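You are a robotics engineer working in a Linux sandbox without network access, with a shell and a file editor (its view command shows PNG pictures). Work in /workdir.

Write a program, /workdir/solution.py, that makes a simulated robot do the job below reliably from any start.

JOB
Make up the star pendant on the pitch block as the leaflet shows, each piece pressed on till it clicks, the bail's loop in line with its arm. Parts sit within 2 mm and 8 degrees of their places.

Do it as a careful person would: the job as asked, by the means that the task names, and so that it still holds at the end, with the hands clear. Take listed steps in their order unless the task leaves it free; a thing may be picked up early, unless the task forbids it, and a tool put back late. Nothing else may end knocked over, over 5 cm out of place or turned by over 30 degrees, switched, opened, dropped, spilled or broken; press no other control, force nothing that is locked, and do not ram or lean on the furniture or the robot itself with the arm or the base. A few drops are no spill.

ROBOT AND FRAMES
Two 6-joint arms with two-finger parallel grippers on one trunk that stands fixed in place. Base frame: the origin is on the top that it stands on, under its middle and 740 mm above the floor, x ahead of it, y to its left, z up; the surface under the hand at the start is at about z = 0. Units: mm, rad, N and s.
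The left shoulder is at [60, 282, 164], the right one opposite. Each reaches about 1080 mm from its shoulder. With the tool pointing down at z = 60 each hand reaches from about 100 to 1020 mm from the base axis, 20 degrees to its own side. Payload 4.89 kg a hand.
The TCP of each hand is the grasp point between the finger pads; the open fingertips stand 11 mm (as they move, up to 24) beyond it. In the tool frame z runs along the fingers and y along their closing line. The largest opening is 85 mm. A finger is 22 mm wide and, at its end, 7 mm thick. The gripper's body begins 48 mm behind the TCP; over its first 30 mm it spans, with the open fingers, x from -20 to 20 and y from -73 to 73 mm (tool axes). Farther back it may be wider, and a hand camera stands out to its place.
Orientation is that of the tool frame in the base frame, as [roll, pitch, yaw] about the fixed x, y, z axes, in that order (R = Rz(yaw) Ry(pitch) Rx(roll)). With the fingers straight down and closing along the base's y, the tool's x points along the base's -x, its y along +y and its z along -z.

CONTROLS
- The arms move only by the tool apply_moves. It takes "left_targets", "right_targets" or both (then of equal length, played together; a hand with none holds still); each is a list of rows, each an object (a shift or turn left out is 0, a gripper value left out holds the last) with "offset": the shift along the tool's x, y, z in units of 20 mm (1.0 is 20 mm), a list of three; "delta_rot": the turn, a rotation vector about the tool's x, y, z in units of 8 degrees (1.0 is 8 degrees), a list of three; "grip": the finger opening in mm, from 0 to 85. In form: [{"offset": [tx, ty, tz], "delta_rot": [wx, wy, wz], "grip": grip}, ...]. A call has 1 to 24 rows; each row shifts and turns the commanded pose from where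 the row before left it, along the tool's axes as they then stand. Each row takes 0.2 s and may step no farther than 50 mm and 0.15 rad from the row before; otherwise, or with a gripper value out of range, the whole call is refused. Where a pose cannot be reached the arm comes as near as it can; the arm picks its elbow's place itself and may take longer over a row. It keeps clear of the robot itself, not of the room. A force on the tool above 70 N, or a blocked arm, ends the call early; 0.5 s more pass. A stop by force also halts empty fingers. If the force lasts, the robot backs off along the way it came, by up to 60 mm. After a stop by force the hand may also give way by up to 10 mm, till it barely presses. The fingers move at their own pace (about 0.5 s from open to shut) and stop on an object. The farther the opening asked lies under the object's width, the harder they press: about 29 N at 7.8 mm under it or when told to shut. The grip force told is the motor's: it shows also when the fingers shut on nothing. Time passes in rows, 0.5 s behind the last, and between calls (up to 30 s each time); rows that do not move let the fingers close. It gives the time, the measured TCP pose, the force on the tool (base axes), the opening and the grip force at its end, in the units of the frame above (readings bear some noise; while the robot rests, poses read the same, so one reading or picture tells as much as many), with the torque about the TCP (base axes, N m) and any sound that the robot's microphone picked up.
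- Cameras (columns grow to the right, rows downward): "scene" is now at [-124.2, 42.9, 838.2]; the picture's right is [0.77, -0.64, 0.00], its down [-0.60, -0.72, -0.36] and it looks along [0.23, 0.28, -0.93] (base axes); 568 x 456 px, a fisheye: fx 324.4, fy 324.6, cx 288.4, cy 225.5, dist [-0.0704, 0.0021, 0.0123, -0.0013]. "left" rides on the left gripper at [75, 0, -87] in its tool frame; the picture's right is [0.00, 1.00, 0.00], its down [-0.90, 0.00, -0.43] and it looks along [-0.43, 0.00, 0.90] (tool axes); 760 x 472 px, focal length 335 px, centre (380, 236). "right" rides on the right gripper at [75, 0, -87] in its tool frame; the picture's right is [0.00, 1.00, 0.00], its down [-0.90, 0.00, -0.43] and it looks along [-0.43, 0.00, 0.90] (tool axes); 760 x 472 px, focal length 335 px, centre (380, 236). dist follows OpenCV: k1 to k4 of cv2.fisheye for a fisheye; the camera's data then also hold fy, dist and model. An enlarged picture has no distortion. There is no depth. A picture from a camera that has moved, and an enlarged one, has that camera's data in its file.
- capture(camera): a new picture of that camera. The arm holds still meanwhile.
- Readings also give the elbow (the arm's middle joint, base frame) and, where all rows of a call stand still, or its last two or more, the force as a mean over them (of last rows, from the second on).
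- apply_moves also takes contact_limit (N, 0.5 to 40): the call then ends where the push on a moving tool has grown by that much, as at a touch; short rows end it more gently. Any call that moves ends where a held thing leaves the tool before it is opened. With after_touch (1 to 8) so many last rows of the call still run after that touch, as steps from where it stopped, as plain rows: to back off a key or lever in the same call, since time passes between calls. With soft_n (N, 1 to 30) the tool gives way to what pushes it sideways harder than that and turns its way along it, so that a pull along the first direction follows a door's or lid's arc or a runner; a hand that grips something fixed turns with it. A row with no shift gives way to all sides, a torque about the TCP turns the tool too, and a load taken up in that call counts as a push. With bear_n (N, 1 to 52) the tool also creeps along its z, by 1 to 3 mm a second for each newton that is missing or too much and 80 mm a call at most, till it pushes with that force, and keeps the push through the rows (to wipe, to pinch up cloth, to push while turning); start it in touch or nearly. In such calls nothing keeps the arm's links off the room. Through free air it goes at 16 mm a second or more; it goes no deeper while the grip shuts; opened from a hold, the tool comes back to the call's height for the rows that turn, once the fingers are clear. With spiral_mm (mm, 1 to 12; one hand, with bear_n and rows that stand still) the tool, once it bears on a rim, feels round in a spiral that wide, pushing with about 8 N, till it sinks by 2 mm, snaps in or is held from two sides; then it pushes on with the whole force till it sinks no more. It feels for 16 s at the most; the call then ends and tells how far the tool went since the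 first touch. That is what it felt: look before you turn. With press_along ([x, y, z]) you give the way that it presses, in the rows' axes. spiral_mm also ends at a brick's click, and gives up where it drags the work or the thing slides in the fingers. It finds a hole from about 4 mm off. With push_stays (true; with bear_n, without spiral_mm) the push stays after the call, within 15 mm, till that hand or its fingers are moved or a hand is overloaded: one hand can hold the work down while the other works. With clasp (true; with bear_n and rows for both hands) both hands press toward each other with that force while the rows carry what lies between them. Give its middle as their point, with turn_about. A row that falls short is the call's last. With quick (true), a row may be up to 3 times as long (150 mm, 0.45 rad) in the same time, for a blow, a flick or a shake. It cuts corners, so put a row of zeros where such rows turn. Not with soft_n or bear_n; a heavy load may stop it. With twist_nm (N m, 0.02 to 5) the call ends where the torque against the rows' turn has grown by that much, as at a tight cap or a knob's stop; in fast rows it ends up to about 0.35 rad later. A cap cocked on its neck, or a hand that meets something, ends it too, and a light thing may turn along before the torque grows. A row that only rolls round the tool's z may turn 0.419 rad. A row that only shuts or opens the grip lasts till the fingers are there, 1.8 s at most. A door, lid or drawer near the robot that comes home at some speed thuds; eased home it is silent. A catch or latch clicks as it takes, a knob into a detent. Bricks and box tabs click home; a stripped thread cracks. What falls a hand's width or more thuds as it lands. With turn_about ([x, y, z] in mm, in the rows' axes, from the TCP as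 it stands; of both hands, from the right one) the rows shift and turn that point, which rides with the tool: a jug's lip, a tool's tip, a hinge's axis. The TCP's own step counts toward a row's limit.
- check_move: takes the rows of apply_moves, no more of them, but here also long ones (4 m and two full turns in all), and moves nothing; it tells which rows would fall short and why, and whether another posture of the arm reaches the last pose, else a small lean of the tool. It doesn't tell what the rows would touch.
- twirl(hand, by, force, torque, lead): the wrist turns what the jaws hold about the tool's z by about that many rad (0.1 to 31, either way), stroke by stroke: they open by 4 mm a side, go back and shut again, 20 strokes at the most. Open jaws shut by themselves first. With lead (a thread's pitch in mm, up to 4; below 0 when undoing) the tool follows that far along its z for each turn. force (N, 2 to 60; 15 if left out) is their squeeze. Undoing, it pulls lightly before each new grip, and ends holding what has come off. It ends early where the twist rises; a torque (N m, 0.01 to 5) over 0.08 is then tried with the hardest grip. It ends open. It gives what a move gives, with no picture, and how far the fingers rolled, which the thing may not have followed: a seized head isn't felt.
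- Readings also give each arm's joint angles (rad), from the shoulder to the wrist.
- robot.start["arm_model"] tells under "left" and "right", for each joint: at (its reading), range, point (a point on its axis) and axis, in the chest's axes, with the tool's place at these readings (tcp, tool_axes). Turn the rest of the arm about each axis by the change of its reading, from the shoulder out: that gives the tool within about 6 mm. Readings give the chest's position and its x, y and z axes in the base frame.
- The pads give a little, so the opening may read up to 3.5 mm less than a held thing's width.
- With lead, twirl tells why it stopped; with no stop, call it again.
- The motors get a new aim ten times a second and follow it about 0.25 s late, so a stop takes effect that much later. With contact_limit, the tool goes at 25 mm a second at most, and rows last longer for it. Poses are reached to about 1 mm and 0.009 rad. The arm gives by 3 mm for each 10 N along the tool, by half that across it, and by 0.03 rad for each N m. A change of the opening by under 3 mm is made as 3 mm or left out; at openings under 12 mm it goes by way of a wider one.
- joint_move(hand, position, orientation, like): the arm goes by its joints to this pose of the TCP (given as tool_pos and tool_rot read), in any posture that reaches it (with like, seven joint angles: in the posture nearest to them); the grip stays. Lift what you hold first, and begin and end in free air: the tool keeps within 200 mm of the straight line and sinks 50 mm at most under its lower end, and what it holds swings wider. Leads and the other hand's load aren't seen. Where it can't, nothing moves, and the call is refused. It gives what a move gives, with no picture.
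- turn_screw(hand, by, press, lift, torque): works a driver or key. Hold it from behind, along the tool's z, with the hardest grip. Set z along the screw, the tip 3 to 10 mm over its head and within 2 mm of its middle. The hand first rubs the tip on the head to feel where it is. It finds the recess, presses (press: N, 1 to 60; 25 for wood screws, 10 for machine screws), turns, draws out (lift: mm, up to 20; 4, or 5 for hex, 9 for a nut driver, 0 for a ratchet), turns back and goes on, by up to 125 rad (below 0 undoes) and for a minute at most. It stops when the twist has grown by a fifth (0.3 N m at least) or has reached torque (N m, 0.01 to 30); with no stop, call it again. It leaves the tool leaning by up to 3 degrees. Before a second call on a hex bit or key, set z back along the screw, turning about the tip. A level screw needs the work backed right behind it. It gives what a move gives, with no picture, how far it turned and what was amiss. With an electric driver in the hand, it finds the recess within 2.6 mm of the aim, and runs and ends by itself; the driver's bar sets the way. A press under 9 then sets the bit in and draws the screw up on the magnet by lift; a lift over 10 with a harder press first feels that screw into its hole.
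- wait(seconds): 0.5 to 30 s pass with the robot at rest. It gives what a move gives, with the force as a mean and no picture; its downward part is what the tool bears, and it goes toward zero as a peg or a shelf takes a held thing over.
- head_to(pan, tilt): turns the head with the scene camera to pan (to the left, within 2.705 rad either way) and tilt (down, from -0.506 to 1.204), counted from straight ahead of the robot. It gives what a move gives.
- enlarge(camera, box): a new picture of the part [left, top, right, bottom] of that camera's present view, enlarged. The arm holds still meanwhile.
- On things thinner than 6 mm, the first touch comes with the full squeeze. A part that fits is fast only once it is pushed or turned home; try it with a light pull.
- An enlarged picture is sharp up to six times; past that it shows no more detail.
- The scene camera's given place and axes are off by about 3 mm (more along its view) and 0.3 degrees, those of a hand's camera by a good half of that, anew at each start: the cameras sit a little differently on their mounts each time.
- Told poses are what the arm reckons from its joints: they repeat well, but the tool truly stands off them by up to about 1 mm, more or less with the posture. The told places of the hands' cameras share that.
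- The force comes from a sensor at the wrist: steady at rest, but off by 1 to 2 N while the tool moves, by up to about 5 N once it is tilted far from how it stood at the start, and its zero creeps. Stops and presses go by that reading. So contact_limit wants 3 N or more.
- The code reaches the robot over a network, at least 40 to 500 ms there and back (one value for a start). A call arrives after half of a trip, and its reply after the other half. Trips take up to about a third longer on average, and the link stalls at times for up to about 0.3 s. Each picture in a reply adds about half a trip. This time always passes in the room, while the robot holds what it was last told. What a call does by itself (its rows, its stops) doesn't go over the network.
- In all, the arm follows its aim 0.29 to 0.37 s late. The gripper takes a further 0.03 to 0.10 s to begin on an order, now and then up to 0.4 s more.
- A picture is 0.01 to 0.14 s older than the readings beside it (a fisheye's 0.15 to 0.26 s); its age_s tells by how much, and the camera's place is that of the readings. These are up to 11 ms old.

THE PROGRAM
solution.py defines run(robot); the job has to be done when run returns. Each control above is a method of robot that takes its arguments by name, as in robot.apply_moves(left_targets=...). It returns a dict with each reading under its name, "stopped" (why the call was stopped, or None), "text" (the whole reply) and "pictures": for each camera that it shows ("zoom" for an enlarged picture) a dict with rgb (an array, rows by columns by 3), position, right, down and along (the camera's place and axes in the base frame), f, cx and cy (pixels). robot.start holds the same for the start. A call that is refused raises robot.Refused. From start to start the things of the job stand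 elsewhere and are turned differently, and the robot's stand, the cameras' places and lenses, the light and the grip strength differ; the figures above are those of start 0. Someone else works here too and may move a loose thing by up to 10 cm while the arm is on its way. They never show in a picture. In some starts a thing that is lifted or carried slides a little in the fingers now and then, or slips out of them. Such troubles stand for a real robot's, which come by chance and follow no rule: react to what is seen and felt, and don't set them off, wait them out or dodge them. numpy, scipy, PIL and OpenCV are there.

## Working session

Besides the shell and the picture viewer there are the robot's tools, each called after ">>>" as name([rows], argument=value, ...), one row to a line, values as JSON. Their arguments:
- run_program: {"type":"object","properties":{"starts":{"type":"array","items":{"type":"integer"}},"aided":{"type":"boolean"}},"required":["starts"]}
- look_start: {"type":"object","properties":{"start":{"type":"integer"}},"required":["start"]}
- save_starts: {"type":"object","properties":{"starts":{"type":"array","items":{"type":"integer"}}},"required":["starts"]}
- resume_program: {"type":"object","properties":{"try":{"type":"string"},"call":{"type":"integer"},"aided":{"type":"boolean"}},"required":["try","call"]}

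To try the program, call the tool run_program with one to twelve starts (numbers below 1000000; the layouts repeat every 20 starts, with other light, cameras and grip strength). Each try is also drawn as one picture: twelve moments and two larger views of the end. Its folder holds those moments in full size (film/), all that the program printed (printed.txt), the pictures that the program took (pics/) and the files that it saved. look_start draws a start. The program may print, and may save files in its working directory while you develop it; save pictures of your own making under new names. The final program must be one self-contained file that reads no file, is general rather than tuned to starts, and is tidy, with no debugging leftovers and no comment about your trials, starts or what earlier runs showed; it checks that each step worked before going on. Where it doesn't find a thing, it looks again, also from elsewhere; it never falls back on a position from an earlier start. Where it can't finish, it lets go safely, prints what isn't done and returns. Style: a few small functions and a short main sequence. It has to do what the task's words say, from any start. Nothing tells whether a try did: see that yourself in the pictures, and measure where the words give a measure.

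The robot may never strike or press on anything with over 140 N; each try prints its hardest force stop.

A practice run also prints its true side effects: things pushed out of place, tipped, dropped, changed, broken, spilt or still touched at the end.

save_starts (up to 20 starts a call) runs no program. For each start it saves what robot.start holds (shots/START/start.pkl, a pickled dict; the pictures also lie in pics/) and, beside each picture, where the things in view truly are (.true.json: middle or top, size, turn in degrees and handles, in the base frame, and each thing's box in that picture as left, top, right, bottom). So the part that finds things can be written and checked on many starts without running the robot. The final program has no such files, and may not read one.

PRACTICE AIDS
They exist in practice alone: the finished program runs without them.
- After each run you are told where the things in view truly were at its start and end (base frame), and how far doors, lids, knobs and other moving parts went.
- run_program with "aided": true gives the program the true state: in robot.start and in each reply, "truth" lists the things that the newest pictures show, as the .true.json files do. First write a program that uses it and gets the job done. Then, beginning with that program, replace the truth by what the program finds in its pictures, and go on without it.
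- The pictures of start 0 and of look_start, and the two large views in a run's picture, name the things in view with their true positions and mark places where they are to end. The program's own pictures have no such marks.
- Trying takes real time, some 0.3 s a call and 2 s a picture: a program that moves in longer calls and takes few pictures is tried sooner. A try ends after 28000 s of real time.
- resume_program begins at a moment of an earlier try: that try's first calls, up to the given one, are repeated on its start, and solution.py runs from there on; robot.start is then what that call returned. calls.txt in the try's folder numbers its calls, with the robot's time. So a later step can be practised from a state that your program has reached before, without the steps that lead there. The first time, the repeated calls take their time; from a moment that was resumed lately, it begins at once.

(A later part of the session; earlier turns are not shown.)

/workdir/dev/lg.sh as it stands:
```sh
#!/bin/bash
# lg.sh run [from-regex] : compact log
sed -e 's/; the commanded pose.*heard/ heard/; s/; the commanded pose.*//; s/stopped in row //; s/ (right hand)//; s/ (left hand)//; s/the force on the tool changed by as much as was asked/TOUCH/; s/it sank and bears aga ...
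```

```bash
cd /workdir/dev; ls; wc -l src/*; cp final_v6.py ../solution.py; cat lg2.sh; ls ../
```

```text
an.py
ba.py
ba2.py
ba3.py
balls.pk
base.py
build.sh
dims.py
dist.py
e1.py
e10.py
e11.py
e12.py
e13.py
e14.py
e15.py
e2.py
e3.py
e30.py
e4.py
e5.py
e6.py
e7.py
e8.py
e9.py
ed.py
ends.py
final_v6.py
h1.py
leaf.py
lg.sh
lg2.sh
lib.py
mkstate.py
p1.py
p2.py
p3.py
pl.py
r1.pk
r1.py
r10.py
r11.py
r12.py
r13.py
r2.py
r3.py
r4.py
r5.py
r6.py
r7.py
r8.py
r9.py
rs.py
sh1.py
sh2.py
sh3.py
show.py
src
src_old
src_v1
src_v2
src_v3
src_v4
src_v5
src_v6
src_v7
state.py
t1.py
t10.py
t11.py
t12.py
t13.py
t2.py
t3.py
t4.py
t5.py
t6.py
t7.py
t8.py
t9.py
tr.py
w1.py
w2.py
w3.py
w4.py
   87 src/a_head.py
  153 src/b_hand.py
  120 src/c_outline.py
  179 src/d_shapes.py
  115 src/e_bench.py
  142 src/f_looking.py
   97 src/g_grasps.py
  259 src/h_steps.py
   88 src/i_star.py
   22 src/j_main.py
   92 src/zdev.py
 1354 total
#!/bin/bash
/workdir/dev/lg.sh $1 | grep -v -e fit_outline -e ' grip ' -e 'TRUTH None' -e "fit_piece" | sed -e 's/ sil0.0[3-6]@[-0-9,]*//g; s/drilled silver //; s/ setting//' | cut -c1-200
__pycache__
dev
pics
runs
shots
solution.py
start0
```

```bash
cd /workdir/dev; cat src/e_bench.py src/f_looking.py
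```

```text
# The bench: what stands where, and how the hands get about on it

PARKS = {"left": np.array([540.0, 300, 500]), "right": np.array([330.0, -300, 300])}


def gripper_gap(obstacles, pose, width, opening):
    """How far a hand with its TCP in this pose stays from the obstacles while it shuts from `opening` to `width`."""
    tip, half = pad_point(0, 0, opening)[2], opening / 2
    boxes = np.array([[-11, 11, width / 2, half + 7.5, tip - 6.3, tip], [-11.5, 11.5, width / 2, half + 14, -27, tip - 6.3],
                      [-20, 20, -99, max(62, half + 35), -80, -20], [-50, 50, -99, 50, -300, -80],
                      [40, 100, -99, 45, -115, -70]])
    inside = (obstacles - pose[0]) @ pose[1]
    inside[:, 1] = abs(inside[:, 1])
    return np.maximum(boxes[:, ::2] - inside[:, None], inside[:, None] - boxes[:, 1::2]).max(-1).min(initial=99)


def rim(pose, half_x, half_y, z):
    return placed([*pose[:2], z, pose[3]], rectangle(half_x, half_y)[0])


def ring(centre, radius, height):
    return centre + UP * height + radius * turn("z", np.arange(0, 360, 10))[:, :, 0]


def local(pose, point):
    """A point of the base frame in the frame of a thing with this pose."""
    return (point - pose[:3]) @ turn("z", pose[3])


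class Bench:
    """Where things stand, as last seen."""

    def __init__(self, robot):
        self.left, self.right = Hand(robot, "left"), Hand(robot, "right")
        self.block = self.star = self.tray = self.leaflet = None
        self.spots, self.examined, self.fitted, self.tried, self.handled_at = [], [], [], [], None

    def floor(self, point):
        """The point of the block, the tray's felt or the table below this one."""
        for pose, half in ((self.block, (68, 79)), (self.tray, (93, 73))):
            if (abs(local(pose, point))[:2] < half).all():
                return np.r_[point[:2], pose[2]]
        return np.r_[point[:2], 0.0]

    def seat(self, x, y):
        """Where the base of a piece comes to sit at this place of the star."""
        return placed(self.star, [x, y, 0])

    def leaflet_faces(self):
        along, up = (part.ravel() for part in np.meshgrid(np.arange(-216, 217, 12), np.arange(0, 266, 12)))
        return placed(self.leaflet, np.vstack([np.column_stack([96 + side * 96 * (1 - up / 265), along, up]) for side in (-1, 1)]))

    def known(self, point):
        """What close-ups have shown near this point: a list of pieces, with None for nothing."""
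        return [piece for there, piece in self.examined
                if (apart(cloud(piece), point).min() < 2.5 if piece else apart(there, point) < 4)]

    def disturb(self, point, within=25):
        """Note that a piece is handled here: what was known round it no longer holds, and it is the first place to look."""
        self.handled_at = point
        self.examined = [(there, piece) for there, piece in self.examined if apart(middle(piece) if piece else there, point) > within]

    def pins(self):
        return placed(self.tray, [(x, y, 4) for x in (-63, -21, 21, 63) for y in (-42, 0, 42)])

    def obstacles(self, own):
        """Points of all that stands round the points `own`, without the piece that is there."""
        parts = [self.leaflet_faces(), self.pins(), rim(self.block, 67, 78, 24), ring(self.seat(0, 0), 12.5, 6)]
        parts += [rim(self.tray, 89 + more, 69 + more, 13) for more in (0, 3, 6)]
        parts += [ring(self.seat(x, y), 1, 4) for _, x, y in LEAFLET_STEPS[1:]]
        parts += [cloud(Piece(kind, self.seat(x, y), self.star[3], 0)) for kind, x, y in self.fitted]
        for spot in self.spots:
            if apart(own, spot.point).min() > 2.5:
                known = self.known(spot.point)
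                if known and known[-1]:
                    parts.append(cloud(known[-1]))
                elif not known and spot.strength > 0.1:
                    size = (11, 17) if spot.colour == "amethyst" else (6.5, 12)
                    parts += [ring(self.floor(spot.point), size[0] * share, size[1]) for share in (0.5, 1)]
        points = np.vstack(parts)
        return points[apart(points, own[0]) < 330]

    def route(self, hand, aim):
        """Aims that lead a hand through the air to this one, within its reach and clear of the leaflet, if any do."""
        here, faces = Aim(hand.where(aim.at), hand.yaw, hand.tilt, aim.at), self.leaflet_faces()
        top, back = max(here.point[2], aim.point[2]), turn("z", self.leaflet[3]) @ [-100, 0, 20]
        over = [end._replace(point=np.r_[end.point[:2], top]) for end in (here, aim)]
        nearer = [end._replace(point=end.point + back) for end in (here, aim)]
        upright = [here._replace(point=here.point + UP * 30, tilt=0), Aim(np.r_[270, hand.foot[1] / 4, 150], aim.yaw)]
        needed = min(4, gripper_gap(faces, (hand.pos, hand.rot), 0, hand.width) - 1)
        for via in ([], over, nearer, upright):
            if all(gripper_gap(faces, pose, 0, hand.width) > needed for pose in hand.path([*via, aim])) and hand.reaches(*via, aim):
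                return [*via, aim]

    def travel(self, hand, *choices):
        """Go to the first of these aims that can be reached."""
        for aim in choices:
            if route := self.route(hand, aim):
                if stopped := hand.follow(route) or apart(hand.where(aim.at), aim.point) > 3 and hand.follow([aim]):
                    raise Setback(stopped)
                return
        raise Setback(f"the {hand.side} hand has no way to its next place")

    def view(self, hand, point, distance, aside, zoom, yaw=0.0, tilt=0.0):
        """A picture of a point from this side, or else from the nearest side that is open."""
        at = sight_point(distance, aside)
        self.travel(hand, *(Aim(point, yaw + swing, tilt, at) for swing in (0, 30, -30, 60, -60, 100, -100)))
        return hand.look(point, zoom)

    def park(self, hand):
        if np.linalg.norm(hand.pos - PARKS[hand.side]) > 10:
            hand.rise(max(120 - hand.pos[2], 0))
            self.travel(hand, Aim(PARKS[hand.side]))


# Looking for things

def survey(bench):
    """Find the block, the star, the tray and the leaflet from high above."""
    hand = bench.right
    for each in (bench.left, hand):
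        each.move([*each.pos[:2], 390])
    bench.left.move(PARKS["left"], 0)
    for stand in ([275, 100, 360], [300, 0, 420], [300, 180, 420]):
        hand.move(stand, 0)
        view = hand.look_down(1)
        bench.block, block = search_outline(view, PITCH, PITCH_Z, range(-180, 180, 3))
        bench.star, star = search_outline(view, STAR, STAR_ON_TRAY_Z, range(-180, 180, 3), around=bench.block, least=10)
        bench.tray, tray = search_outline(view, FELT, FELT_Z, range(-180, 0, 2))
        bench.leaflet, leaflet = search_outline(view, LEAFLET_FOOT, 0, range(-40, 41), 0.2)
        if min(block, star, tray) > 0.55 and leaflet > 0.3:
            return
    raise Failure("the block, the star, the tray and the leaflet were not all found")


def search_block(bench, hand):
    """Look from high above for the block, which is no longer where it was."""
    finds = []
    for shift in (0, -70, 70):
        view = bench.view(hand, bench.block[:3] + [shift, 0, 0], 400, 12, 1, 0, 12)
        finds.append(search_outline(view, PITCH, PITCH_Z, bench.block[3] + np.arange(-60, 61, 2), around=bench.block, most=135))
        if finds[-1][1] > 0.7:
            break
    pose, score = max(finds, key=lambda find: find[1])
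    if score < 0.45:
        raise Setback("the block was not found again")
    bench.block = pose


def calibrate(bench, hand):
    """Measure how the camera sits on the hand from views of the empty recess all round."""
    for _ in range(4):
        point = bench.block[:3]
        view = bench.view(hand, point, 230, 15, 1.8, 0, 15)
        block, share = fit_either_way([view], RECESS, bench.block, depth=1.5, reaches=(4.0, 1.5, 1.5))
        if share > 0.5:
            stands = [(175, 22, -150), (170, 5, -75), (175, 22, 0), (230, 10, 0), (175, 22, 75), (170, 5, 150)]
            views = [bench.view(hand, point, distance, aside, distance / 130, hand.bearing(point) + swing)
                     for distance, aside, swing in stands]
            hand.mount = np.zeros(6)
            bench.block, share = fit_outline(views, RECESS, block, depth=1.5, hand=hand)
            if min(fit_outline([view], RECESS, bench.block, depth=1.5, reaches=[0.6])[1] for view in views) > 0.3:
                return
        search_block(bench, hand)
    raise Failure("the recess could not be measured")


def measure_tray(bench, view):
    tray, share = fit_outline([view], FELT, bench.tray, darkness, reaches=(9, 4, 1.5))
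    if share < 0.7:
        rough, _ = search_outline(bench.right.look_down(1), FELT, FELT_Z, bench.tray[3] + np.arange(-60, 61, 2))
        tray, share = fit_outline([view], FELT, rough, darkness, reaches=(9, 4, 1.5))
    if share > 0.4:
        bench.tray = tray


def scan(bench, centre, yaw=0, tilt=14):
    """Note the spots in a view of this point, except those of the leaflet and of what is fitted."""
    try:
        view = bench.view(bench.right, centre, 400, 14, 2.15, yaw, tilt)
    except Setback:
        return []
    if apart(view.origin, bench.tray) < 20:
        measure_tray(bench, view)
    spots = [spot._replace(point=view.lift(view.project(spot.point), bench.floor(spot.point)[2] + 6)) for spot in spots_in(view)]
    fitted = [bench.seat(x, y) for _, x, y in bench.fitted]
    stones = [spot.point for spot in spots if spot.colour != "silver" and spot.strength > 0.3]
    bench.spots = []
    for spot in sorted(spots, key=lambda spot: -spot.strength):
        behind, along, _ = local(bench.leaflet, spot.point)
        taken = fitted + stones * (spot.colour == "silver")
        if (behind < -1 or abs(along) > 225) and all(apart(spot.point, other) > 8 for other in taken):
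            bench.spots.append(spot)
    return bench.spots


def likely_spots(bench, colour):
    """Spots of this colour in view after view: first where a piece was last handled, then clear ones, then any.

    The views come from several sides, since a polished face that mirrors a lamp shows no colour."""
    if (centre := bench.handled_at) is not None:
        bench.handled_at = None
        yield from [spot for spot in scan(bench, centre * [1, 1, 0]) if spot.colour == colour and apart(spot.point, centre) < 25][:2]
        yield Spot(colour, centre, 1)
    for fussy, *stand in ((True, 0, 14), (True, -60, -6), (False, 0, 14), (False, 130, -6), (False, -60, -6)):
        for shift in ((0, 0, 0), (60, -200, 0), (0, 200, 0), (-110, -30, 0), (110, -60, 0), (-110, 170, 0)):
            spots = scan(bench, bench.tray[:3] + shift, *stand)
            spots = [spot for spot in spots if spot.colour == colour and apart(spot.point, bench.tray) < 370]
            if fussy:
                spots = [spot for spot in spots if spot.strength > 0.1 and abs(local(bench.block, spot.point))[:2].max() > 58]
            yield from spots[:14]
        bench.examined = []


def viewpoints(bench, point, at, count):
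    """Aims, well apart, at which the camera can come close and see the point unhidden."""
    hand, obstacles, worth = bench.right, bench.obstacles(point[None]), {}
    for yaw in hand.bearing(point) + np.arange(-150, 151, 15):
        ray = attitude(yaw) @ unit(CAMERA_AT - at)
        along = (obstacles - point) @ ray
        hidden = np.linalg.norm(obstacles - point - along[:, None] * ray, axis=1)[along > 0].min(initial=8)
        if gripper_gap(obstacles, tool_pose(point, yaw, 0, at), 0, 30) > 6:
            worth[yaw] = hidden - abs(yaw - hand.yaw) / 200
    chosen = []
    for yaw in sorted(worth, key=worth.get, reverse=True):
        if len(chosen) < count and all(abs(wrap(yaw - other)) >= 100 for other in chosen) and bench.route(hand, Aim(point, yaw, 0, at)):
            chosen.append(yaw)
            yield Aim(point, yaw, 0, at)


def examine(bench, spot):
    """Take close-ups of a spot, one from straight above, and tell what lies there."""
    floor, views = bench.floor(spot.point), []
    point = floor + UP * 6
    for distance, aside, count in ((160, 0, 1), (180, 27, 2)):
        for aim in viewpoints(bench, point, sight_point(distance, aside), count):
            bench.travel(bench.right, aim)
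            views.append(bench.right.look(point, 6))
    piece = identify(views, spot.colour, floor) if views else None
    if piece and any(apart(middle(piece), bench.seat(x, y)) < 6 for _, x, y in bench.fitted):
        piece = None
    bench.examined.append((point, piece))
    return piece


def find(bench, kind):
    """A loose piece of this kind, measured just now."""
    bench.right.grip(30)
    for spot in likely_spots(bench, colour_of(kind)):
        known = bench.known(spot.point)
        if not known or known[-1] and known[-1].kind == kind:
            piece = examine(bench, spot)
            if piece and piece.kind == kind:
                return piece
    raise Failure(f"no loose {kind} was found")
```

```bash
cd /workdir/dev; ./lg2.sh 044_start463 | tail -70; cat src/d_shapes.py
```

```text
 #348 r {'bear_n': 8} pos [273.4, 40.5, 50.9] F [-1.3, -1.6, 8.3] w 11.6 
 #349 r {'bear_n': np.float64(3.1)} pos [273.4, 40.5, 51.0] F [-0.4, -1.0, 3.5] w 11.6 
 #350 r {'bear_n': 8} pos [273.4, 40.3, 50.9] F [-0.9, 0.2, 7.5] w 11.6 
 #351 r {'bear_n': 16} pos [273.3, 40.6, 48.7] F [-2.3, -3.9, 14.7] w 11.6 heard: snap
 #352 r {'bear_n': np.float64(3.1)} pos [273.4, 40.6, 48.7] F [-0.4, -1.2, 3.4] w 11.6 
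=== #354 t530 turquoise (25, 0)
#359 scan [ 301.66 -174.35 6. ] tur0.66@351,-60 sil0.45@245,-249 sil0.33@249,-205 sil0.32@344,-195 sil0.31@275,-128 sil0.31@334,-230 sil0.27@259,-154 sil0.09@303,-70
#371 identify turquoise [350.87 -60.46 0. ] -> (turquoise, [351.72 -60.56 0. ], 0, 0) TRUTH ('turquoise', [352.0, -61.0, 6.0], -78.0, 0)
 choose -> ([351.72 -60.56 0. ], 75.05, 0, [ 2. 0. 26.5], 12.00)
#373 t552 pick (turquoise, [351.72 -60.56 0. ], 0, 0) ([351.72 -60.56 0. ], 75.05, 0, [ 2. 0. 26.5], 12.00)
 #378 r {'cl': 3.5} pos [351.6, -58.4, 26.5] F [0.5, -0.9, 0.3] w 21.6 
 #379 r {'cl': 3.5} pos [351.4, -58.4, 26.6] F [0.2, -0.5, 0.5] w 21.6 
 #380 r {'cl': 3.5} pos [351.5, -58.4, 26.4] F [0.6, -0.9, 0.2] w 21.6 
#382 t568 press_on right turquoise (25, 0) [ 2. -0. 26.51]
 hover -> ([297.65 13.26 24.2 ], -95.45)
 #387 r {'cl': 3.5} pos [297.7, 10.7, 59.9] F [0.4, -0.6, 0.0] w 12.0 
 #388 r {'cl': 3.5} pos [297.7, 10.8, 51.4] F [0.3, -0.6, 0.4] w 12.0 14: TOUCH 
 #389 r {'bear_n': 8} pos [297.8, 11.0, 51.1] F [-1.2, -1.9, 8.2] w 12.0 
 #390 r {'bear_n': np.float64(3.0)} pos [297.8, 11.1, 51.2] F [-0.3, -1.1, 3.5] w 12.0 
 #391 r {'bear_n': 8} pos [297.8, 11.1, 51.1] F [-1.1, -2.5, 8.2] w 12.0 
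 #392 r {'bear_n': 16} pos [297.8, 10.9, 49.9] F [-1.6, -0.9, 14.4] w 11.6 
 #393 r {'bear_n': 24} pos [297.5, 11.0, 47.8] F [-3.5, -2.3, 23.8] w 11.6 heard: snap
 #394 r {'bear_n': np.float64(3.0)} pos [297.4, 10.8, 47.9] F [-0.4, 1.2, 3.8] w 11.6 
=== #396 t596 turquoise (-25, 0)
#400 scan [ 301.47 -174.36 6. ] sil0.46@246,-249 sil0.33@344,-194 sil0.31@275,-127 sil0.31@334,-230 sil0.31@249,-205 sil0.26@260,-153 sil0.20@295,-9 sil0.19@297,2 sil0.10@303,-70
#403 scan [ 361.45 -374.05 6. ] sil0.37@247,-248 sil0.30@345,-195 sil0.29@250,-206 sil0.29@335,-231 tur0.15@466,-582 tur0.14@327,-576 tur0.13@313,-574 tur0.13@387,-581 tur0.13@400,-579
#406 scan [301.45 25.95 6. ] sil0.32@275,-128 sil0.27@259,-157 sil0.26@303,-74 sil0.14@296,5 sil0.14@295,-7 sil0.12@358,32
#409 scan [ 191.45 -204.05 6. ] sil0.42@246,-248 sil0.31@275,-127 sil0.30@249,-205 sil0.24@260,-153 sil0.23@313,-136 sil0.19@293,-8 sil0.15@303,-69 sil0.10@310,-257 sil0.10@112,-386 sil0.10@291,-24
#412 scan [ 411.45 -234.05 6. ] sil0.30@335,-231 sil0.29@345,-195
#415 scan [191.45 -4.05 6. ] sil0.31@275,-127 sil0.30@249,-205 sil0.25@260,-155 sil0.22@296,4 sil0.19@302,-72 sil0.18@293,-7 sil0.12@312,-58
#418 scan [ 301.45 -174.05 6. ] sil0.45@246,-248 sil0.38@334,-230 sil0.37@343,-194 sil0.34@249,-204 sil0.33@276,-127 sil0.33@260,-154 sil0.29@303,-72
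#421 scan [ 361.45 -374.05 6. ] tur0.28@221,-574 tur0.26@222,-595 tur0.18@261,-608 tur0.17@235,-612 tur0.16@282,-578 tur0.12@263,-577 tur0.11@316,-572 tur0.11@316,-579 tur0.11@243,-574 tur0.11@291,-59
#424 scan [301.45 25.95 6. ] sil0.46@303,-76 sil0.38@275,-127 sil0.27@261,-161 sil0.25@260,-152 sil0.25@293,-4 sil0.24@297,4 sil0.17@347,34 sil0.17@333,35 sil0.16@354,34 sil0.15@239,45 sil0.14@304,97 
#427 scan [ 191.45 -204.05 6. ] sil0.48@245,-249 sil0.36@248,-205 sil0.36@343,-194 sil0.35@333,-230 sil0.34@274,-127 sil0.28@260,-153 sil0.08@346,-290
#430 scan [ 411.45 -234.05 6. ] sil0.46@246,-248 sil0.34@345,-194 sil0.34@335,-230 sil0.33@249,-205
#433 scan [191.45 -4.05 6. ] sil0.52@303,-73 sil0.40@274,-126 sil0.36@230,143 sil0.24@26,20 sil0.21@300,97 sil0.20@294,5 sil0.18@290,-4 sil0.16@12,18 sil0.13@345,34 sil0.12@316,38 sil0.11@288,-17 sil0
#436 scan [ 301.45 -174.05 6. ] sil0.45@246,-249 sil0.33@249,-205 sil0.32@276,-128 sil0.32@344,-194 sil0.31@335,-230 sil0.26@260,-153 sil0.21@295,-10 sil0.20@296,3 sil0.09@302,-70 sil0.07@366,24
#439 scan [ 361.66 -374.11 6. ] sil0.33@248,-249 sil0.30@344,-196 sil0.29@250,-206 sil0.28@334,-231 tur0.16@466,-584 tur0.16@444,-578 tur0.15@311,-574 tur0.15@398,-580 tur0.15@327,-576 tur0.13@386,-58
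#442 scan [301.66 25.89 6. ] sil0.31@275,-128 sil0.27@259,-156 sil0.26@303,-74 sil0.14@296,5 sil0.13@295,-6 sil0.10@357,32 sil0.07@380,137
#445 scan [ 191.66 -204.11 6. ] sil0.43@245,-249 sil0.32@275,-127 sil0.30@249,-205 sil0.24@261,-152 sil0.23@313,-137 sil0.21@293,-9 sil0.15@303,-69 sil0.10@112,-386 sil0.10@291,-24 sil0.08@312,-257
#448 scan [ 411.66 -234.11 6. ] sil0.31@335,-230 sil0.29@345,-195
#451 scan [191.66 -4.11 6. ] sil0.31@275,-127 sil0.30@249,-205 sil0.23@261,-155 sil0.22@296,3 sil0.16@302,-74 sil0.16@294,-6 sil0.15@311,-59
#454 scan [ 301.66 -174.11 6. ] sil0.44@247,-249 sil0.32@345,-195 sil0.31@250,-205 sil0.31@335,-230 sil0.29@276,-128 sil0.24@298,-11 sil0.23@258,-151 sil0.20@297,-1 sil0.16@335,32 sil0.14@359,29 sil0.
#457 scan [ 361.66 -374.11 6. ] sil0.28@336,-232 sil0.27@346,-196
#460 scan [301.66 25.89 6. ] sil0.31@276,-128 sil0.23@298,5 sil0.22@297,-8 sil0.21@259,-154 sil0.14@360,31 sil0.09@243,42 sil0.08@308,30 sil0.07@380,139
#463 scan [ 191.66 -204.11 6. ] sil0.46@246,-249 sil0.32@345,-195 sil0.31@250,-205 sil0.31@276,-128 tur0.28@-28,-224 tur0.27@-20,-229 sil0.24@261,-151 tur0.20@-41,-214 sil0.17@297,-11 sil0.17@299,-3 s
 #473 check: right hand would fall short: row 3, 4, 5, 6, 7 (row 3: the arm would meet the robot's body; short by 4.0 mm and 0.611 rad; another posture of the arm 
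 #474 check: right hand would fall short: row 4, 5, 6, 7, 8, 9 (row 4: the arm would meet the robot's body; short by 4.0 mm and 0.593 rad; another posture of the a
 #476 check: right hand would fall short: row 3, 4, 5, 6, 7 (row 3: the arm would meet the robot's body; short by 4.0 mm and 0.611 rad; another posture of the arm 
 #477 check: right hand would fall short: row 4, 5, 6, 7, 8, 9 (row 4: the arm would meet the robot's body; short by 4.0 mm and 0.593 rad; another posture of the a
 #490 check: right hand would fall short: row 2, 3 (row 2: the arm would meet the robot's body; short by 3.0 mm and 0.489 rad; another posture of the arm reaches t
 #491 check: right hand would fall short: row 3, 4, 5 (row 3: the arm would meet the robot's body; short by 3.0 mm and 0.489 rad; another posture of the arm reache
 #493 check: right hand would fall short: row 2, 3 (row 2: the arm would meet the robot's body; short by 3.0 mm and 0.489 rad; another posture of the arm reaches t
 #494 check: right hand would fall short: row 3, 4, 5 (row 3: the arm would meet the robot's body; short by 3.0 mm and 0.489 rad; another posture of the arm reache
 #506 check: right hand would fall short: row 1, 2, 3 (row 1: the arm would meet the robot's body; short by 3.0 mm and 0.384 rad; another posture of the arm reache
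 #507 check: right hand would fall short: row 2, 3, 4, 5 (row 2: the arm would meet the robot's body; short by 2.0 mm and 0.367 rad; another posture of the arm rea
 #509 check: right hand would fall short: row 1, 2, 3 (row 1: the arm would meet the robot's body; short by 3.0 mm and 0.384 rad; another posture of the arm reache
 #510 check: right hand would fall short: row 2, 3, 4, 5 (row 2: the arm would meet the robot's body; short by 2.0 mm and 0.367 rad; another posture of the arm rea
 #514 check: right hand would fall short: row 2, 3, 4, 5, 6, 7, 8 (row 2: the arm would meet the robot's body; short by 53.0 mm and 0.227 rad; another posture of t
#518 scan [ 411.66 -234.11 6. ] sil0.42@247,-249 sil0.29@251,-206 sil0.29@336,-231 sil0.28@346,-195 sil0.16@349,-90
#521 scan [191.66 -4.11 6. ] sil0.23@334,34 sil0.20@295,-9 sil0.18@297,4 sil0.17@358,31 sil0.10@241,42 sil0.07@-4,10
#525 scan [ 301.66 -174.11 6. ] sil0.45@246,-249 sil0.37@334,-230 sil0.37@344,-195 sil0.34@275,-128 sil0.33@260,-154 sil0.33@249,-205 sil0.28@303,-72
#528 scan [ 361.66 -374.11 6. ] tur0.31@224,-577 tur0.31@224,-595 tur0.21@244,-594 tur0.20@260,-608 tur0.20@316,-580 tur0.19@232,-616 tur0.17@276,-588 tur0.15@239,-573 tur0.13@262,-578 tur0.11@288,-59
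#531 scan [301.66 25.89 6. ] sil0.55@302,-74 sil0.40@275,-126 sil0.28@260,-153 sil0.25@261,-161 sil0.24@297,5 sil0.22@293,-4 sil0.18@239,45 sil0.16@333,35 sil0.15@346,34 sil0.15@303,97 sil0.15@354,34 
#534 scan [ 191.66 -204.11 6. ] sil0.48@245,-248 sil0.36@342,-194 sil0.36@248,-204 sil0.36@332,-229 sil0.34@274,-127 sil0.30@260,-153 sil0.07@302,-72 sil0.07@345,-289 sil0.07@232,-85
#537 scan [ 411.66 -234.11 6. ] sil0.46@246,-248 sil0.36@344,-194 sil0.34@334,-230 sil0.33@249,-204
#540 scan [191.66 -4.11 6. ] sil0.52@303,-73 sil0.42@274,-126 sil0.36@229,143 sil0.27@25,21 sil0.23@300,96 sil0.20@294,5 sil0.17@291,-4 sil0.17@344,34 sil0.15@12,18 sil0.09@224,48 sil0.08@286,42 sil0.
Stopped: no loose turquoise was found
Not fitted: turquoise, moonstone, ball, ball, ball, ball, bail
calls 542 sim 785s real 699s
# The small pieces

def lathe(profile, metal):
    """Surface points of a turned part: rows of place, normal and whether it is polished metal."""
    rows = []
    for a, b in zip(np.array(profile, float)[:-1], np.array(profile, float)[1:]):
        outward, upward = unit(b - a)[::-1] * [1, -1]
        for r, z in np.linspace(a, b, int(np.linalg.norm(b - a) / 0.12) + 1, endpoint=False):
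            angles = np.linspace(0, 2 * np.pi, int(r * 50) + 1, endpoint=False)
            x, y = np.cos(angles), np.sin(angles)
            rows.append(np.column_stack([r * x, r * y, z + 0 * x, outward * x, outward * y, upward + 0 * x, metal + 0 * x]))
    return np.vstack(rows).astype(np.float32)


def arc(radius, height, z, start=0, end=90, middle=0):
    angles = np.radians(np.linspace(start, end, 25))
    return list(zip(middle + radius * np.cos(angles), z + height * np.sin(angles)))


def cup(radius, height, top=0):
    return lathe(BORE + [(radius - 0.5, 0), (radius, 0.5), (radius, height - 0.4), (radius - 0.4, height), (top, height)], 1)


BALL_RADIUS, BALL_CENTRE = 4.95, 3.75
BORE = [(0, 4), (1.15, 4), (1.15, 1), (2.15, 0)]
LOOP = lathe(arc(1.35, 1.35, 0, -180, 180, 4.7), 1)[:, [2, 1, 0, 5, 4, 3, 6]] + np.float32([0, 0, 12.6, 0, 0, 0, 0])
SETTING = np.vstack([cup(6, 7.5, 5.2), lathe(arc(5.2, 4.7, 7.5), 0)])
SHAPES = {
    "amethyst": lathe([(0, 0), (9.5, 0), (10.3, 0.8)] + arc(10.3, 6.15, 10.2), 0),
    "garnet": SETTING,
    "turquoise": SETTING,
    "moonstone": np.vstack([cup(4.92, 7.85, 4.3), lathe(arc(4.3, 4.25, 7.85), 0)]),
    "ball": lathe(BORE + arc(BALL_RADIUS, BALL_RADIUS, BALL_CENTRE, -49.2), 1),
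    "bail": np.vstack([cup(4.12, 7.7), LOOP]),
}
RESTS = {"amethyst": (0, 90, 169, 180), "ball": (0,), "bail": (0, 101)}
SILVER = ("moonstone", "ball", "bail")


def colour_of(kind):
    return "silver" if kind in SILVER else kind


def cloud(piece):
    """A thinned set of the piece's surface points."""
    return SHAPES[piece.kind][::61, :3] @ lean(piece.heading, piece.tip).T + piece.base


def tints(rgb):
    """How much each pixel shows each stone's colour, from 0 to 1; the picture's usual brightness is 1."""
    red, green, blue = cv2.GaussianBlur(rgb, (0, 0), 1.0).transpose(2, 0, 1)
    excess = {"garnet": red - 2.2 * np.maximum(green, blue), "turquoise": np.minimum(green, blue) - 1.5 * red,
              "amethyst": np.minimum(red, blue) - 1.4 * green}
    return {colour: np.clip(20 * more / (red + green + blue + 0.3), 0, 1) for colour, more in excess.items()}


def spots_in(view):
    """Places that may be pieces: small patches of a stone's colour, and small bright ones."""
    grid, rgb = view.plan(9.0, 240, 0.5)
    inside = ndimage.minimum_filter(np.isfinite(rgb[..., 0]), 9)
    rgb = np.nan_to_num(rgb) / np.median(rgb[inside], 0).mean()
    maps = {colour: cv2.morphologyEx(image, cv2.MORPH_TOPHAT, np.ones((51, 51))) for colour, image in tints(rgb).items()}
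    white, lines = (rgb * np.float32([1, 1, 1.1])).min(-1), 0
    for angle in range(0, 180, 15):
        end = np.rint(25 * turn("z", angle)[:2, 0]).astype(int)
        line = cv2.line(np.zeros((51, 51), np.uint8), tuple(25 - end), tuple(25 + end), 1)
        lines = np.maximum(lines, cv2.morphologyEx(white, cv2.MORPH_OPEN, line))
    maps["silver"] = np.clip(white - lines - 0.1, 0, 0.6)
    spots = []
    for colour, image in maps.items():
        image = cv2.GaussianBlur(image * inside, (0, 0), 10 if colour == "amethyst" else 6)
        peaks = (image == ndimage.maximum_filter(image, 17)) & (image > (0.03 if colour == "silver" else 0.1))
        spots += [Spot(colour, point, strength) for point, strength in zip(grid[peaks], image[peaks])]
    return spots


def sharp_edges(image, blur, faint):
    """Directions of the sharp edges, as doubled angles; faint ones count nearly as much as strong ones."""
    field, strength = edge_field(cv2.GaussianBlur(image, (0, 0), blur) - cv2.GaussianBlur(image, (0, 0), 2.5 * blur))
    return field / (ndimage.maximum_filter(strength, 7) + faint ** 2)[..., None]


def features(view, colour):
    """A close-up's edges and its patches of this colour, at half size."""
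    image = np.log(view.rgb + 15)
    patches = image[..., 2] if colour == "silver" else tints(view.rgb / np.median(view.rgb))[colour] + image[..., 0] / 50
    return [cv2.resize(part, (380, 236), interpolation=cv2.INTER_AREA) for part in (sharp_edges(image, 1.1, 0.008), patches)]


def sketch(view, piece):
    """The features that a piece would show, and the corner of that part of the halved picture.

    Polished metal is pale where it mirrors the room above the table."""
    shape, axes, eye = SHAPES[piece.kind], lean(piece.heading, piece.tip), unit(view.origin - piece.base)
    shape = shape[shape[:, 3:6] @ (axes.T @ eye) > -0.1]
    shape = shape[np.argsort(shape[:, :3] @ (axes.T @ eye))]
    normals, metal = shape[:, 3:6] @ axes.T, shape[:, 6]
    pale = (2 * (normals @ eye) * normals[:, 2] - eye[2] > -0.25) * (piece.kind in SILVER)
    pixels = np.rint((view.project(shape[:, :3] @ axes.T + piece.base) - 0.5) / 2).astype(int)
    corner = pixels.min(0) - 10
    shade, patches = np.zeros((2, *(pixels.max(0) - corner + 11)[::-1]), np.float32)
    columns, rows = (pixels - corner).T
    shade[rows, columns], patches[rows, columns] = 2 - metal + 0.7 * normals @ eye, np.maximum(1 - metal, pale)
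    return sharp_edges(shade, 0.7, 0.06), patches, corner


def match(views, seen, guesses, side, up, step):
    """The guess that best meets the features seen when shifted within `side` and `up`: its score and the piece."""
    across, upward = np.arange(-side, side + 1e-6, step), np.arange(-up, up + 1e-6, step)
    shifts = np.stack(np.meshgrid(across, across, upward), -1).reshape(len(across), -1, 3)
    moves = [(view.project(guesses[0].base + shifts) - view.project(guesses[0].base)) / 2 for view in views]
    best = -np.inf, None
    for guess in guesses:
        total = 0
        for view, (seen_edges, seen_patches), move in zip(views, seen, moves):
            edges, patches, corner = sketch(view, guess)
            scores = cv2.matchTemplate(seen_edges, edges, cv2.TM_CCORR) - 0.12 * np.linalg.norm(edges, axis=-1).sum()
            scores += 60 * cv2.matchTemplate(seen_patches, patches, cv2.TM_CCOEFF_NORMED)
            total += cv2.remap(scores, (move + corner).astype(np.float32), None, cv2.INTER_CUBIC, borderValue=-99) / len(views)
        if total.max() > best[0]:
            best = total.max(), guess._replace(base=guess.base + shifts.reshape(-1, 3)[total.argmax()])
    return best


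def resting(kind, heading, tip, point):
    """A piece that lies on the floor at this point."""
    points = SHAPES[kind][:, :3] @ lean(heading, tip).T
    return Piece(kind, point - [*(points.min(0) + points.max(0))[:2] / 2, points[:, 2].min()], heading, tip)


def middle(piece):
    """The point of the floor under the middle of a piece."""
    return piece.base - resting(piece.kind, piece.heading, piece.tip, np.zeros(3)).base


def fit_piece(views, seen, kind, point):
    """How a piece of this kind would lie near this point of the floor: its score and the piece."""
    guesses = [resting(kind, heading, tip, point) for tip in RESTS.get(kind, (0, 90))
               for heading in (range(0, 360, 15) if 0 < tip < 180 else range(0, 180, 15) if kind == "bail" else [0])]
    _, rough = match(views, seen, guesses, 8, 1.25, 0.25)
    swings = np.arange(-9, 10, 1.5) if 0 < rough.tip < 180 or kind == "bail" else [0]
    return match(views, seen, [resting(kind, rough.heading + swing, rough.tip, middle(rough)) for swing in swings], 0.8, 0.6, 0.05)


def flat_edges(view, centre, axes):
    """For each of these axes of a ball, how plainly a view shows the rims of its flat and of its bore."""
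    image = np.log(view.rgb + 15).mean(-1)
    slopes = np.dstack(np.gradient(cv2.GaussianBlur(image, (0, 0), 1) - cv2.GaussianBlur(image, (0, 0), 2))[::-1])
    slopes /= ndimage.maximum_filter(np.linalg.norm(slopes, axis=-1), 5)[..., None] + 0.015
    eye, total = unit(view.origin - centre), 0
    near = unit(eye - axes * (axes @ eye)[:, None])
    for radius, side in [(radius, side) for radius in (3.31, 2.13) for side in (0, 2.1, -2.1)]:
        swing = side + np.linspace(-0.9, 0.9, 30)[:, None, None]
        pixels = view.project(centre - BALL_CENTRE * axes + radius * (np.cos(swing) * near + np.sin(swing) * np.cross(axes, near)))
        normals = unit(np.gradient(pixels, axis=0))[..., ::-1] * [1, -1]
        falls = [(cv2.remap(slopes, np.float32(pixels + normals * off), None, cv2.INTER_LINEAR) * normals).sum(-1).mean(0)
                 for off in np.linspace(-4, 4, 13)]
        in_sight = axes @ eye < (0.3 if radius > 3 and not side else -0.3)
        total += np.where(in_sight, np.abs(falls).max(0) - 0.285, 0)
    return total


def ball_attitude(views, ball):
    """A ball shows its flat only when it has tipped over."""
    leans = [(heading, tip) for tip in range(69, 180, 8) for heading in np.arange(0, 360, 4 / np.sin(np.radians(tip)))]
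    axes = np.array([lean(*pair)[:, 2] for pair in leans])
    scores = np.mean([flat_edges(view, ball.base + UP * BALL_CENTRE, axes) for view in views], 0)
    return Piece("ball", ball.base, *leans[scores.argmax()]) if scores.max() > 0.08 else ball


def identify(views, colour, point):
    """The piece that the close-ups show near this point of the floor, if any."""
    seen = [features(view, colour) for view in views]
    score, piece = max((fit_piece(views, seen, kind, point) for kind in (SILVER if colour == "silver" else [colour])), key=lambda fit: fit[0])
    if score > 22:
        centre = np.r_[middle(piece)[:2], point[2]]
        piece = ball_attitude(views, piece) if piece.kind == "ball" else piece
        return resting(piece.kind, piece.heading, piece.tip, centre)
```

```bash
cd /workdir/dev; ls ../runs/044_start463 ../runs/044_start463/pics | head -30; cat w3.py; ./lg2.sh 044_start463 | grep -n -i -e "turq" | head -20
```

```text
../runs/044_start463:
calls.txt
f0236.pk
f0274.pk
f0312.pk
f0354.pk
f0396.pk
film
film.png
id0122.pk
id0252.pk
id0290.pk
id0328.pk
id0371.pk
id0481.pk
id0497.pk
id0513.pk
log.txt
pics
printed.txt
s0091.pk
s0240.pk
s0278.pk
s0316.pk
s0359.pk
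s0400.pk
s0403.pk
s0406.pk
s0409.pk
s0412.pk
from lib import *
ims=[]
for pat in sys.argv[1:]:
    run,n=pat.split(':')
    d=ld(f'/workdir/runs/{run}/id{int(n):04d}.pk'); d['dir']=f'/workdir/runs/{run}'
    vs=vws(d)
    row=[label(crop(v,d['point']+UP*5,24,330),pat) for v in vs]
    ims+=row+[row[0]*0]*(3-len(row))
wr('w.png',tile(ims,3 if len(sys.argv)<5 else 6))
36:#181 t277 pick (turquoise, [ 380. -276. 0.], 0, 0) ([ 380. -276. 4.], -37.50, 0, [ 8. 0. 22.1], 12.00)
40:#201 t305 pick (turquoise, [ 395. -222. 0.], 0, 0) ([ 395. -222. 4.], 7.50, 0, [ 0. 0. 22.1], 12.00)
100:=== #354 t530 turquoise (25, 0)
102:#371 identify turquoise [350.87 -60.46 0. ] -> (turquoise, [351.72 -60.56 0. ], 0, 0) TRUTH ('turquoise', [352.0, -61.0, 6.0], -78.0, 0)
104:#373 t552 pick (turquoise, [351.72 -60.56 0. ], 0, 0) ([351.72 -60.56 0. ], 75.05, 0, [ 2. 0. 26.5], 12.00)
108:#382 t568 press_on right turquoise (25, 0) [ 2. -0. 26.51]
118:=== #396 t596 turquoise (-25, 0)
162:Stopped: no loose turquoise was found
163:Not fitted: turquoise, moonstone, ball, ball, ball, ball, bail
```

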